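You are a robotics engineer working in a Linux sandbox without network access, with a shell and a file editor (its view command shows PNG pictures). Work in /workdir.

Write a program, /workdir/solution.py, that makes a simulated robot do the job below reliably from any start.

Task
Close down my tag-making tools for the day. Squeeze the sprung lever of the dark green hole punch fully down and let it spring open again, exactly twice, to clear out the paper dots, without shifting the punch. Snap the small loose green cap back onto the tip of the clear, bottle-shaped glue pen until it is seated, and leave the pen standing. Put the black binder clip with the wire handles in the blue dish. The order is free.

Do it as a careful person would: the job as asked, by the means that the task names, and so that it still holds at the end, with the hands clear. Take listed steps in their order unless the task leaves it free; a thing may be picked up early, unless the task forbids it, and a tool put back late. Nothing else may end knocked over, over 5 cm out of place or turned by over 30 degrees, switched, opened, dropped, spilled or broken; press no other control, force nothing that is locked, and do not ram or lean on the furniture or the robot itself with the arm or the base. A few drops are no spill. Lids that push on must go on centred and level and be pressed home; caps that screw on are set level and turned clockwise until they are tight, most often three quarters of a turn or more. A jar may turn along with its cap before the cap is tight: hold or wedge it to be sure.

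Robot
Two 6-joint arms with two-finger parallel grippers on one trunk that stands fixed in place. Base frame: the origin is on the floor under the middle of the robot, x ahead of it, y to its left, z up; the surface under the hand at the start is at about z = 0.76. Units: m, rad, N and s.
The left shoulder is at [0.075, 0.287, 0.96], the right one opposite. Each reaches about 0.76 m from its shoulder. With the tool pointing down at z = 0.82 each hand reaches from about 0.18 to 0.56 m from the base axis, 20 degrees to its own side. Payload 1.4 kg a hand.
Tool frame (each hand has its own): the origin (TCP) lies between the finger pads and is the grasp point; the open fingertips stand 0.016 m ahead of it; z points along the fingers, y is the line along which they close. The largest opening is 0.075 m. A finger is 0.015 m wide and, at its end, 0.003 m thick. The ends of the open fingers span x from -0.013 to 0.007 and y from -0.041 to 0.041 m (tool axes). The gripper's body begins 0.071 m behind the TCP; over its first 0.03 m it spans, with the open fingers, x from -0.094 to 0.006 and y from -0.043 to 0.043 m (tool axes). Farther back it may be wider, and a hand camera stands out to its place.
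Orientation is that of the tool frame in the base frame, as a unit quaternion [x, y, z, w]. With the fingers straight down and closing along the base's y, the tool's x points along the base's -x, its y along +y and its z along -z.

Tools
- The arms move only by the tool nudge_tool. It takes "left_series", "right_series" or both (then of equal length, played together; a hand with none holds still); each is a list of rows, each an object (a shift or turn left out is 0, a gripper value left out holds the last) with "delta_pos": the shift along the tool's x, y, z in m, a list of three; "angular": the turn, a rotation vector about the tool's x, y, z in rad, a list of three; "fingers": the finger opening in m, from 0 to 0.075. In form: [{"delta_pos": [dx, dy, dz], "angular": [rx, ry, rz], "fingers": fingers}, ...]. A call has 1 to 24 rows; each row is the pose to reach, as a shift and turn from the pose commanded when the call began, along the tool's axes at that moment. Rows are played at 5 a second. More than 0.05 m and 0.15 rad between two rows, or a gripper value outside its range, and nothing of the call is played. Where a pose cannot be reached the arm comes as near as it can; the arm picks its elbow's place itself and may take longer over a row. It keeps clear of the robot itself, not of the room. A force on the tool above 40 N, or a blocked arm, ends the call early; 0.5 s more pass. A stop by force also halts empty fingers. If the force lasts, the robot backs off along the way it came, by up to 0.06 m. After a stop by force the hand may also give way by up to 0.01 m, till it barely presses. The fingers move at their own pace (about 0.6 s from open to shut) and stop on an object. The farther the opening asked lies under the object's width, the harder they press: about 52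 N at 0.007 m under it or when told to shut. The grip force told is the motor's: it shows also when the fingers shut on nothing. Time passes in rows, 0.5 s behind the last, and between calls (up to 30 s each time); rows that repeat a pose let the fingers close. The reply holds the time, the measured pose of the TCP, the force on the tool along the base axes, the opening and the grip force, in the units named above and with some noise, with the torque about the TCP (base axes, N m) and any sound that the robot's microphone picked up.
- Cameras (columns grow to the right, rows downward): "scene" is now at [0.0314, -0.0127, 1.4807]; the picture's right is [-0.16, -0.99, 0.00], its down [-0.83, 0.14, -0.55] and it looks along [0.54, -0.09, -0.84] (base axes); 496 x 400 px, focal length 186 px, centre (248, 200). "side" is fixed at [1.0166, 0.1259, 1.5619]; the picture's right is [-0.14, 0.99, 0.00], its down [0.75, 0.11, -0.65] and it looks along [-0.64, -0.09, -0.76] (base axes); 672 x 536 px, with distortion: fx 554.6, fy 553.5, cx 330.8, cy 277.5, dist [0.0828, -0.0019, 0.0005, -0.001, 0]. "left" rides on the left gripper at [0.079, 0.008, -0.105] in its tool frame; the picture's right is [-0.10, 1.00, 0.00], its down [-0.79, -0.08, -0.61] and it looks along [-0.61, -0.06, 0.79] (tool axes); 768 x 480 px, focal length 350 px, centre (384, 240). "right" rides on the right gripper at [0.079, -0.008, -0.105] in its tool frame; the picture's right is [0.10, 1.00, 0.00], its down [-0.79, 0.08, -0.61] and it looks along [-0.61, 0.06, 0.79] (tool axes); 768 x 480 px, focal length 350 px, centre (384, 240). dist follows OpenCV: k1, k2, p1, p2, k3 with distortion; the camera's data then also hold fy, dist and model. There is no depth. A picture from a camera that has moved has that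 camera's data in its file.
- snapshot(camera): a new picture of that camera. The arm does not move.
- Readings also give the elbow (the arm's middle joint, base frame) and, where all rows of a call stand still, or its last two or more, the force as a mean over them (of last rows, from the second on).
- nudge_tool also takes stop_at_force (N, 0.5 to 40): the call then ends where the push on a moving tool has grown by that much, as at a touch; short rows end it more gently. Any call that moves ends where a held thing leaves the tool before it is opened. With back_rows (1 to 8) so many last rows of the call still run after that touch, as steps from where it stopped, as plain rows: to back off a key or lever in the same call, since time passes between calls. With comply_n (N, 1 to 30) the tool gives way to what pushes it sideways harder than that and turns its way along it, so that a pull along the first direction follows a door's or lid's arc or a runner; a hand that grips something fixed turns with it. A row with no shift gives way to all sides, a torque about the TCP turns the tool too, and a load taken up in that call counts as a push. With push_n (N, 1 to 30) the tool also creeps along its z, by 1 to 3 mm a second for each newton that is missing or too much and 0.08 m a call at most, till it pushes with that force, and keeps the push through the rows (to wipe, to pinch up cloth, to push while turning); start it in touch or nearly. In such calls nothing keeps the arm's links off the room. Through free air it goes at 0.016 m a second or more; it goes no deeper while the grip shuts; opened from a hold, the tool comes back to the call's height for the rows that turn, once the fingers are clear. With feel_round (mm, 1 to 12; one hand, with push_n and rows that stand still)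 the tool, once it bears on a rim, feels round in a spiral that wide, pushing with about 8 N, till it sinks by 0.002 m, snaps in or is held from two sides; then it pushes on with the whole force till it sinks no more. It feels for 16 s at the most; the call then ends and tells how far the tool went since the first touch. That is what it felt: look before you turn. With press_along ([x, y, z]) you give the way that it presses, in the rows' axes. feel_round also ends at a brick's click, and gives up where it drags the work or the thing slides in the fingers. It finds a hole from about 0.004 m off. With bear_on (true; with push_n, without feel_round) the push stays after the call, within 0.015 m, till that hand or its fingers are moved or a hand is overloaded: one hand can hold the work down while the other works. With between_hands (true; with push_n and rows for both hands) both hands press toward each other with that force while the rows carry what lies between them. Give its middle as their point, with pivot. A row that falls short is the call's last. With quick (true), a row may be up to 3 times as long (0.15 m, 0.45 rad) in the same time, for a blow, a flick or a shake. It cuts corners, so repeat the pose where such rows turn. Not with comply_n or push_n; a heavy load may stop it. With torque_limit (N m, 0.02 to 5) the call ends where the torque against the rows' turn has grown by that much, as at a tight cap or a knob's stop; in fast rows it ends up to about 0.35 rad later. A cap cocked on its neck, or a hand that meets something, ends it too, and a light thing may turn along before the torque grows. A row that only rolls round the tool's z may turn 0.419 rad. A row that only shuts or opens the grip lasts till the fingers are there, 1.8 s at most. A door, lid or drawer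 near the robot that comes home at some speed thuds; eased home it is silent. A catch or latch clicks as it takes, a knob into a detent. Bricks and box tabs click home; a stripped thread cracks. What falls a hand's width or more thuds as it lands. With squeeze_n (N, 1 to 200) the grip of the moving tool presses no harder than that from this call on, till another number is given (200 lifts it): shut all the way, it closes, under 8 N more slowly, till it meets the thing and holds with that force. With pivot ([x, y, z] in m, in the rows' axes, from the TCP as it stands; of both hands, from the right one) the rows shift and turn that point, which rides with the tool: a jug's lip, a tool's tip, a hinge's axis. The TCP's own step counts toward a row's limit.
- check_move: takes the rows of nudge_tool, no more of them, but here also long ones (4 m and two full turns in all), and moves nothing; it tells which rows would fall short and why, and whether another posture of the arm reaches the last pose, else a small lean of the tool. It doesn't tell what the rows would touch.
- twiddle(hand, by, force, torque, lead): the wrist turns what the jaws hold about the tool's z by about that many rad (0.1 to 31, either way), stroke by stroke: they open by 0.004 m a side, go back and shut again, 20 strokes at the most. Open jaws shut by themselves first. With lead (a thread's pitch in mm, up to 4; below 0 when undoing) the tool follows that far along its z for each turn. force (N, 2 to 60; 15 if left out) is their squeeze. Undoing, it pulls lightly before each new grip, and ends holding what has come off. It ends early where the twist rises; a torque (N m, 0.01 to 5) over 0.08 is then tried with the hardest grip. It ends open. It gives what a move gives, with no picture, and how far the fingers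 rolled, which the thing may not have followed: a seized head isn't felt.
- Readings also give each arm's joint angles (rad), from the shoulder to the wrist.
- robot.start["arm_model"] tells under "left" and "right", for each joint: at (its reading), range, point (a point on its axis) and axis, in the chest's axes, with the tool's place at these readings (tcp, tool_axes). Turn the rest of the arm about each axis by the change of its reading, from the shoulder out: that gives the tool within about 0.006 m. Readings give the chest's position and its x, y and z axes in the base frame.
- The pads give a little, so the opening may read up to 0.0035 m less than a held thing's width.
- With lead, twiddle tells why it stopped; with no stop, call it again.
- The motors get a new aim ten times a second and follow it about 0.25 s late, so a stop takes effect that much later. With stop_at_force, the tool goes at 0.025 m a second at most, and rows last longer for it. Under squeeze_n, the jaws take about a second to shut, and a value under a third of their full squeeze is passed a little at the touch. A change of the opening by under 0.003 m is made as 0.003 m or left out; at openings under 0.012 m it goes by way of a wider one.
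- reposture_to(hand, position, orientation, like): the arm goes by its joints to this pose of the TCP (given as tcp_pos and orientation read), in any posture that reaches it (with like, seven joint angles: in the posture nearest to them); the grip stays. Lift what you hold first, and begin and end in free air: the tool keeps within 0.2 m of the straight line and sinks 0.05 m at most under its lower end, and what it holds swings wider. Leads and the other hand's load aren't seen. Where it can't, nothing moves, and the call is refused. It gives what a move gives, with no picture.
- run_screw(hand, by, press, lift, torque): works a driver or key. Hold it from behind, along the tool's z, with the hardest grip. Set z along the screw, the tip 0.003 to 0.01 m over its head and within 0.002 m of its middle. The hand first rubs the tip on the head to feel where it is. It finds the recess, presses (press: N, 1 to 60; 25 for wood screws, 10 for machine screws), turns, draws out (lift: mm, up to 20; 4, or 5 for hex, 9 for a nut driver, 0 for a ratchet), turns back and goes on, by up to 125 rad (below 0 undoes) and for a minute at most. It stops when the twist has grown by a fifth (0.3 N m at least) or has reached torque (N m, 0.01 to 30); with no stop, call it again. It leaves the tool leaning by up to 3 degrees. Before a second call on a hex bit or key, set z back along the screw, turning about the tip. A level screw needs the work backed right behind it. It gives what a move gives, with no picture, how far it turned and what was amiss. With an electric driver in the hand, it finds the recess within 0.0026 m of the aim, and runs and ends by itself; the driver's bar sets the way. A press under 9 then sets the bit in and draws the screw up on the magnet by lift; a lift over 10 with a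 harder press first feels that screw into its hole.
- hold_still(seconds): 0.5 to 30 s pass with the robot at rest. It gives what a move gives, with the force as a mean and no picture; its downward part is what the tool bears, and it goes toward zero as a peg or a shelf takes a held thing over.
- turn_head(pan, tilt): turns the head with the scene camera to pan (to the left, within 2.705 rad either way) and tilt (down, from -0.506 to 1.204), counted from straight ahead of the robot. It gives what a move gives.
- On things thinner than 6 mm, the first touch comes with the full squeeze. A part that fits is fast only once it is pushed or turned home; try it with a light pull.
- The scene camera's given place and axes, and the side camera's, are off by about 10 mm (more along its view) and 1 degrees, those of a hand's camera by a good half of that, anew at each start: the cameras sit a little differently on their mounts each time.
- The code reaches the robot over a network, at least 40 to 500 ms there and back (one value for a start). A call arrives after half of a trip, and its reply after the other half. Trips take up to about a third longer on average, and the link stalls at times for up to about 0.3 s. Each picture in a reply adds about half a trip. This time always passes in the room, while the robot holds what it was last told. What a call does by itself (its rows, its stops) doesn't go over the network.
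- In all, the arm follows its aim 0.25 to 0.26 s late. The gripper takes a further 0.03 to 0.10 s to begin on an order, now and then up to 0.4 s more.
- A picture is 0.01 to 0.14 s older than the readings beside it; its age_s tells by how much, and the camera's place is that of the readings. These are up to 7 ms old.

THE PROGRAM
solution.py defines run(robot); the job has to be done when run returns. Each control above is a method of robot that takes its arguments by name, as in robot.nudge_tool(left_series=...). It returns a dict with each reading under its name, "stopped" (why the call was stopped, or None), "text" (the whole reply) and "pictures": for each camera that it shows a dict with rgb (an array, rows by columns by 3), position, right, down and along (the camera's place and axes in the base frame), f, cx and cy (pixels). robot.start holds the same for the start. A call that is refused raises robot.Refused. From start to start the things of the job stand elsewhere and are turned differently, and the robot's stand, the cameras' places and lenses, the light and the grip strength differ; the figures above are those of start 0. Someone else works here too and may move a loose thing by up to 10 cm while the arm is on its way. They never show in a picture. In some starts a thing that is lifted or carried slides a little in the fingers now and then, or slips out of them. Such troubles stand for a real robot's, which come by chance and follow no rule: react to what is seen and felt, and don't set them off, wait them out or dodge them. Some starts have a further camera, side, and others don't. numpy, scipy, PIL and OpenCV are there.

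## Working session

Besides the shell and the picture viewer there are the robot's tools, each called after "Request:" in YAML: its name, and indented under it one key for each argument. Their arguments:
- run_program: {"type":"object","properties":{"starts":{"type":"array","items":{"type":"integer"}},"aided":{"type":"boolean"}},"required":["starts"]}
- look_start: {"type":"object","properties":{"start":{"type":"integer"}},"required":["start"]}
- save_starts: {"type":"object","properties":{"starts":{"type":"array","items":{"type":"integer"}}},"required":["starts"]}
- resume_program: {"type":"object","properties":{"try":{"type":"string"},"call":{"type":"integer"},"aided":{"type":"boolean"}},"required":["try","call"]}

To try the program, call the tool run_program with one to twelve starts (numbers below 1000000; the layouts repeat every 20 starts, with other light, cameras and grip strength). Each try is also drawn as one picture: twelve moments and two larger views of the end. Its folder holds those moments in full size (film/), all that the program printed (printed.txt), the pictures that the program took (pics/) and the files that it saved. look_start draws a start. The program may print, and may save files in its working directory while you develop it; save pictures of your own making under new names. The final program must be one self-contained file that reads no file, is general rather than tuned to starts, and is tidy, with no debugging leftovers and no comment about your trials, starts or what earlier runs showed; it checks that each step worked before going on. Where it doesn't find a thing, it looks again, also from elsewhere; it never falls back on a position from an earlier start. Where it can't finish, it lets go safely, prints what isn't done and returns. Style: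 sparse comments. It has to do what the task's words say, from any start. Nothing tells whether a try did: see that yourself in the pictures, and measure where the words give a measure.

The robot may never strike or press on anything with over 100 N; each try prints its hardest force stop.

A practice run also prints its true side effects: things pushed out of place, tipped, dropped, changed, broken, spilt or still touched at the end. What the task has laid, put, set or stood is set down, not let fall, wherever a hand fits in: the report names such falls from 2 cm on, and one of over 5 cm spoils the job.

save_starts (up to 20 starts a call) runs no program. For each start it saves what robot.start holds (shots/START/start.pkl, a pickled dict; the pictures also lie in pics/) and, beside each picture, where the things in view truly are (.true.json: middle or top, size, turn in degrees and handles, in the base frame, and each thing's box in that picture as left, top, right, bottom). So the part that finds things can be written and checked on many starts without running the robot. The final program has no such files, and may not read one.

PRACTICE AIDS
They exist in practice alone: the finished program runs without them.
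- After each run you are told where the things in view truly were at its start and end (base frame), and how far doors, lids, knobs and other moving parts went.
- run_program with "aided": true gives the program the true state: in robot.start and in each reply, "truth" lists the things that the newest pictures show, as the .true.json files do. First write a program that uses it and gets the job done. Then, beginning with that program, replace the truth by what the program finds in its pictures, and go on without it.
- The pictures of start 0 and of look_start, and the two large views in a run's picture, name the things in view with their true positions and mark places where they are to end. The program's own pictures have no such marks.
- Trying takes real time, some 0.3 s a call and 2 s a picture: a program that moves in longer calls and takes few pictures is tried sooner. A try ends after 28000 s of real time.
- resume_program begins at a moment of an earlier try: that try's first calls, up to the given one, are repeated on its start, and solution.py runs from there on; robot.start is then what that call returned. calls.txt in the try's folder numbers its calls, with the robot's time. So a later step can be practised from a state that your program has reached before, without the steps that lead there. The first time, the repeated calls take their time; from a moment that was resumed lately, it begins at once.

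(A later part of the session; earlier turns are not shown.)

View /workdir/v/b.png

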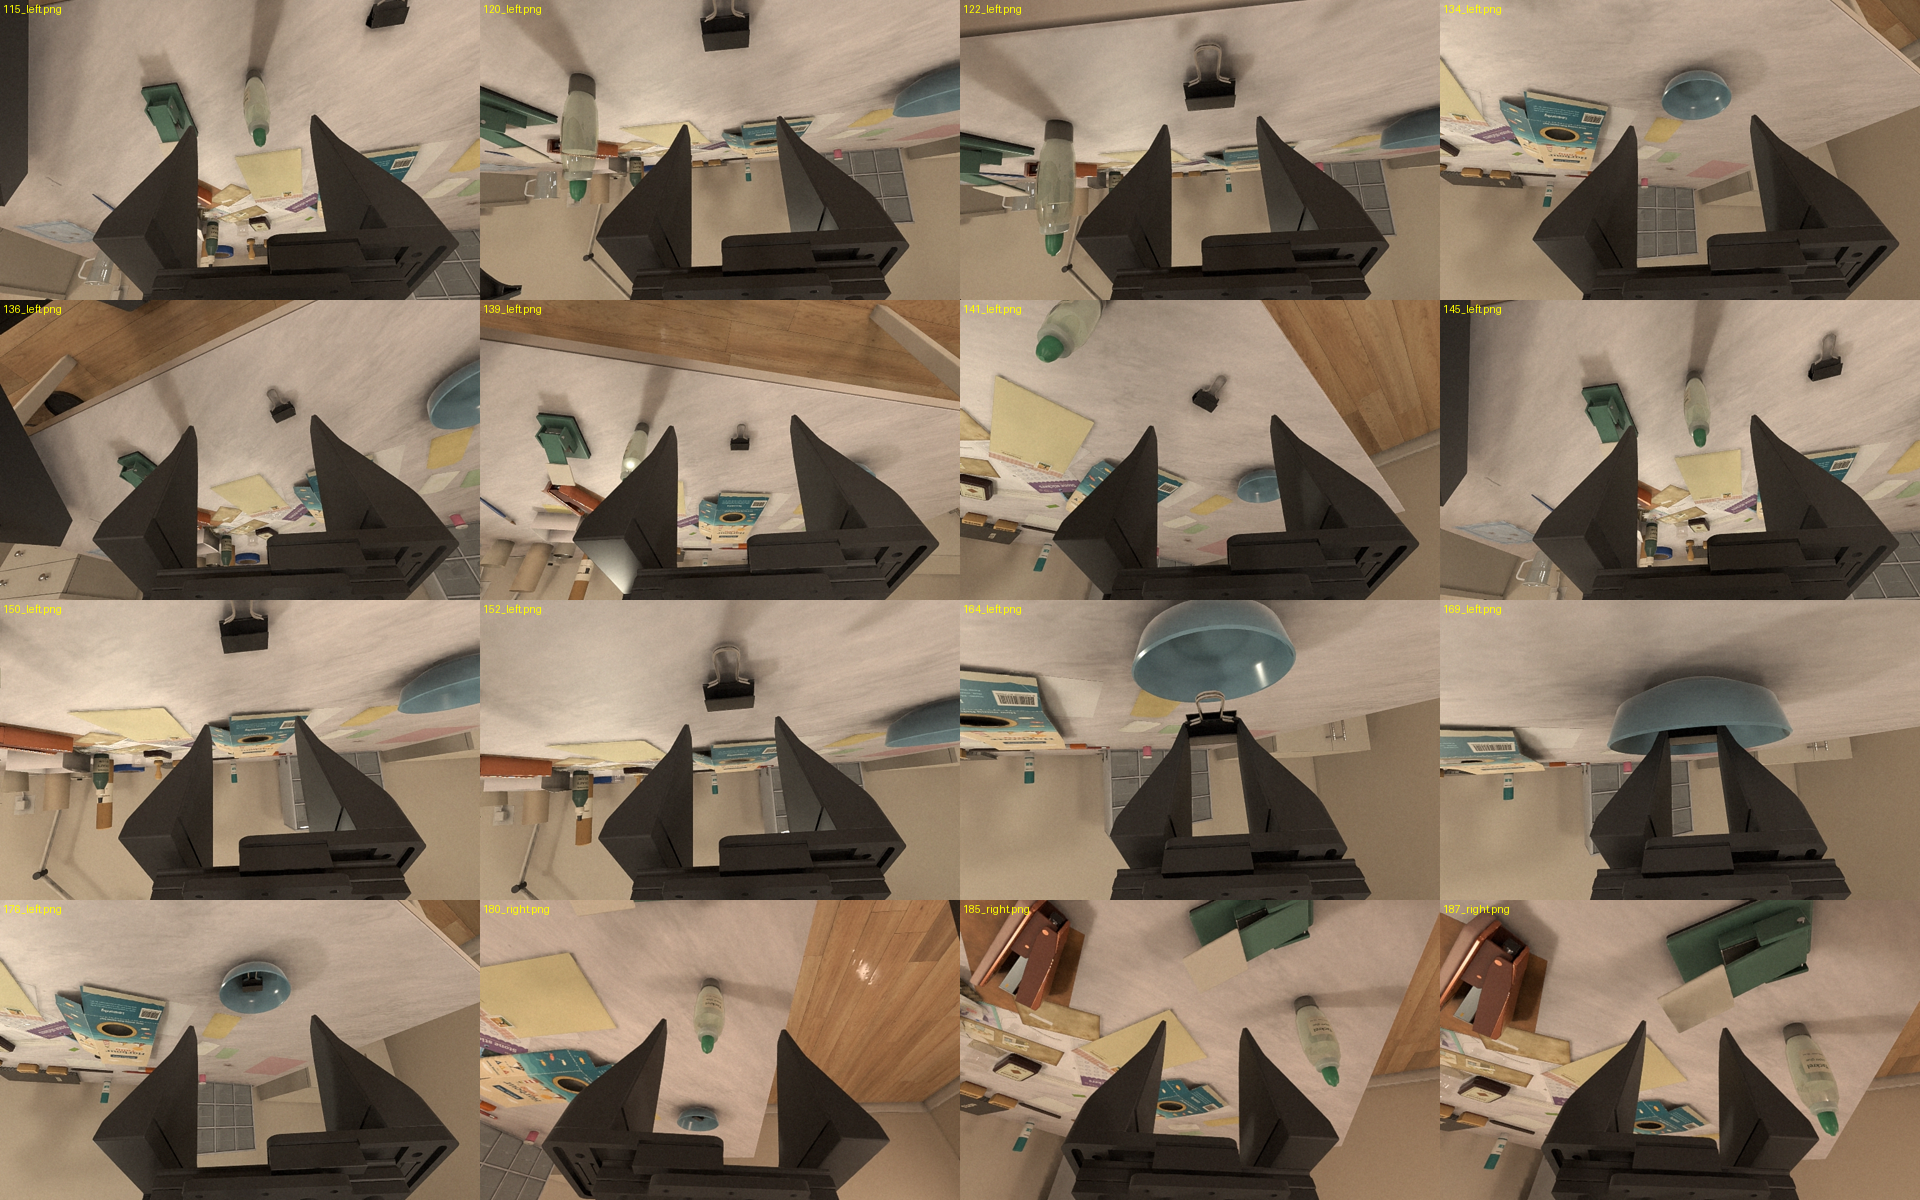

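View /workdir/v/a.png

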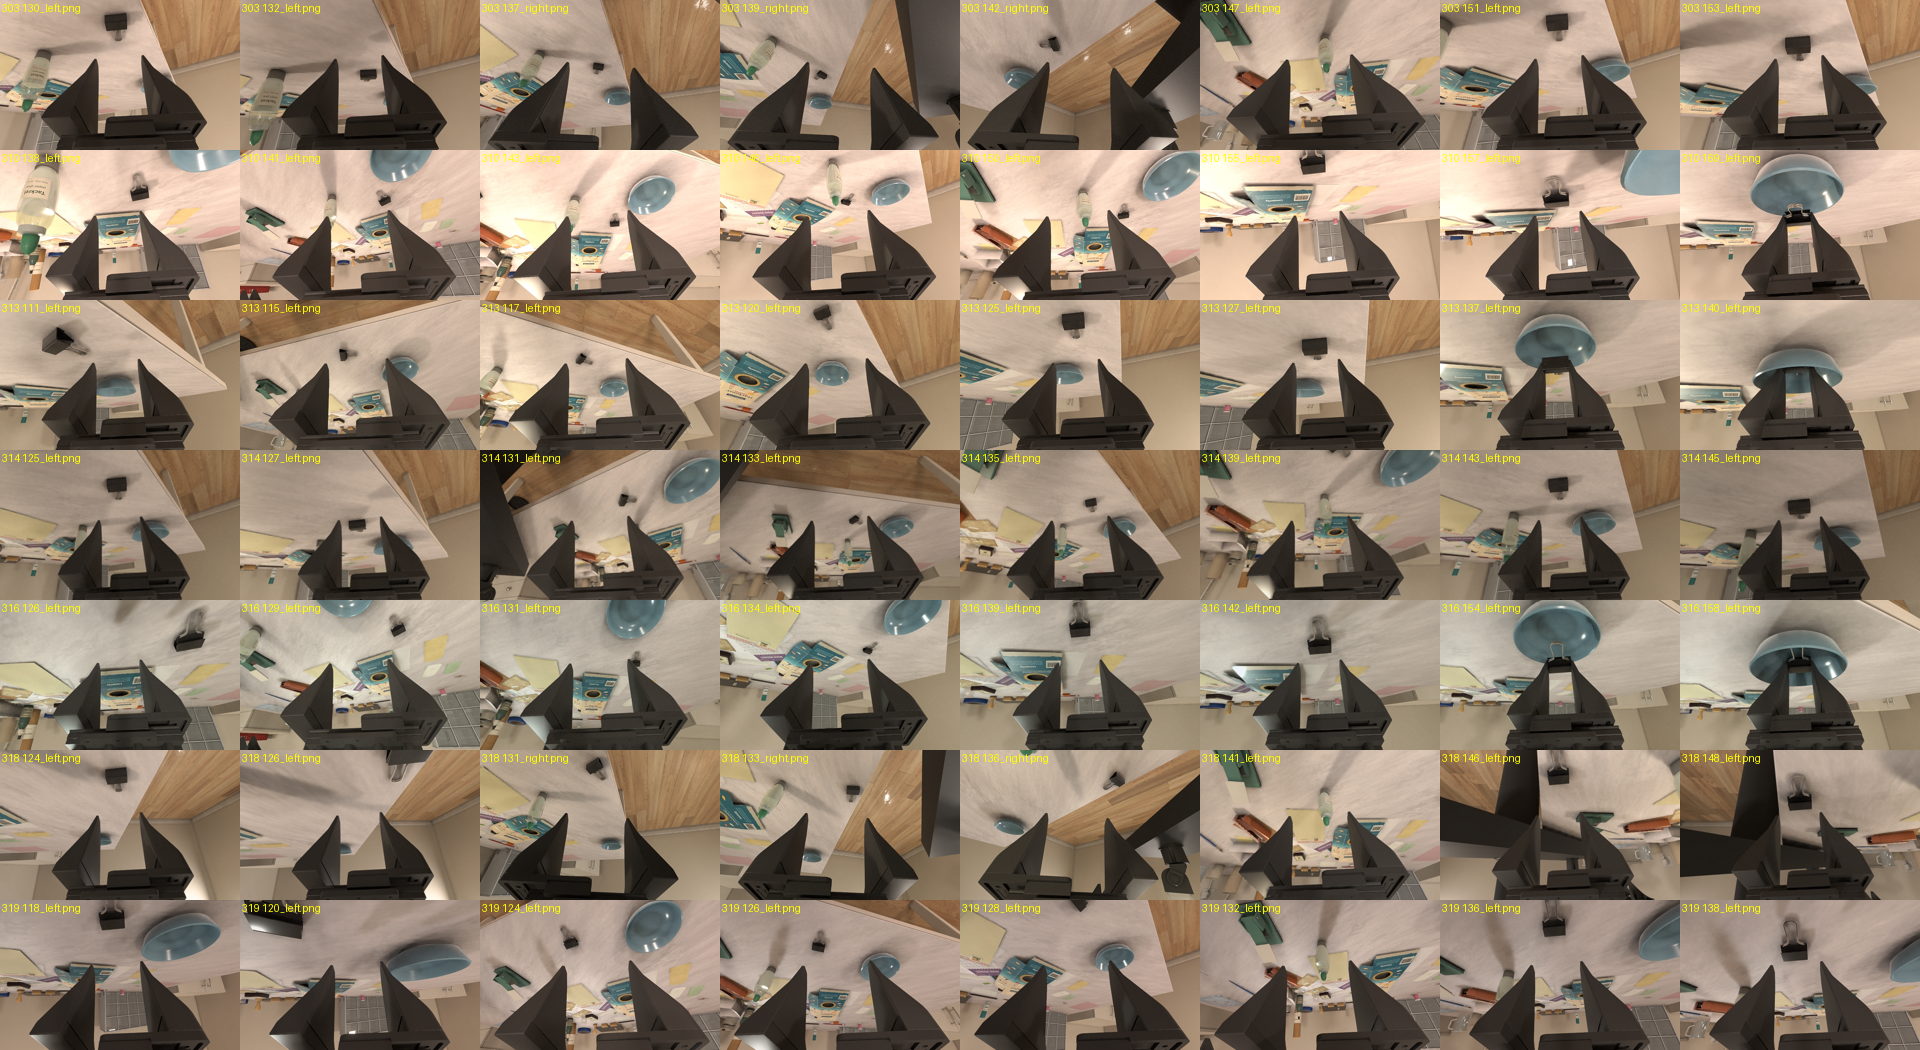

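```bash
cd /workdir && sed -n 98,122p runs/045_start300/calls.txt; ls runs/045_start300 runs/045_start300/film
```

```text
98 173.9 s snapshot
99 176.2 s nudge_tool
100 176.5 s snapshot
101 178.8 s nudge_tool
102 180.1 s nudge_tool
103 181.3 s nudge_tool
104 182.6 s nudge_tool
105 187.8 s nudge_tool
106 189.4 s nudge_tool
107 191.4 s nudge_tool
108 195.1 s nudge_tool
109 197.7 s nudge_tool
110 198.0 s snapshot
111 201.8 s nudge_tool
112 202.2 s snapshot
113 205.5 s nudge_tool
114 205.8 s snapshot
115 209.6 s nudge_tool
116 209.8 s snapshot
117 212.8 s check_move
118 213.2 s check_move
119 215.9 s nudge_tool
120 216.2 s snapshot
121 219.9 s nudge_tool
122 221.7 s nudge_tool
runs/045_start300:
calls.txt
film
film.png
pics
printed.txt
solution.py

runs/045_start300/film:
00_0s.png
01_18s.png
02_46s.png
03_84s.png
04_102s.png
05_122s.png
06_153s.png
07_183s.png
08_220s.png
09_259s.png
10_322s.png
11_366s.png
```

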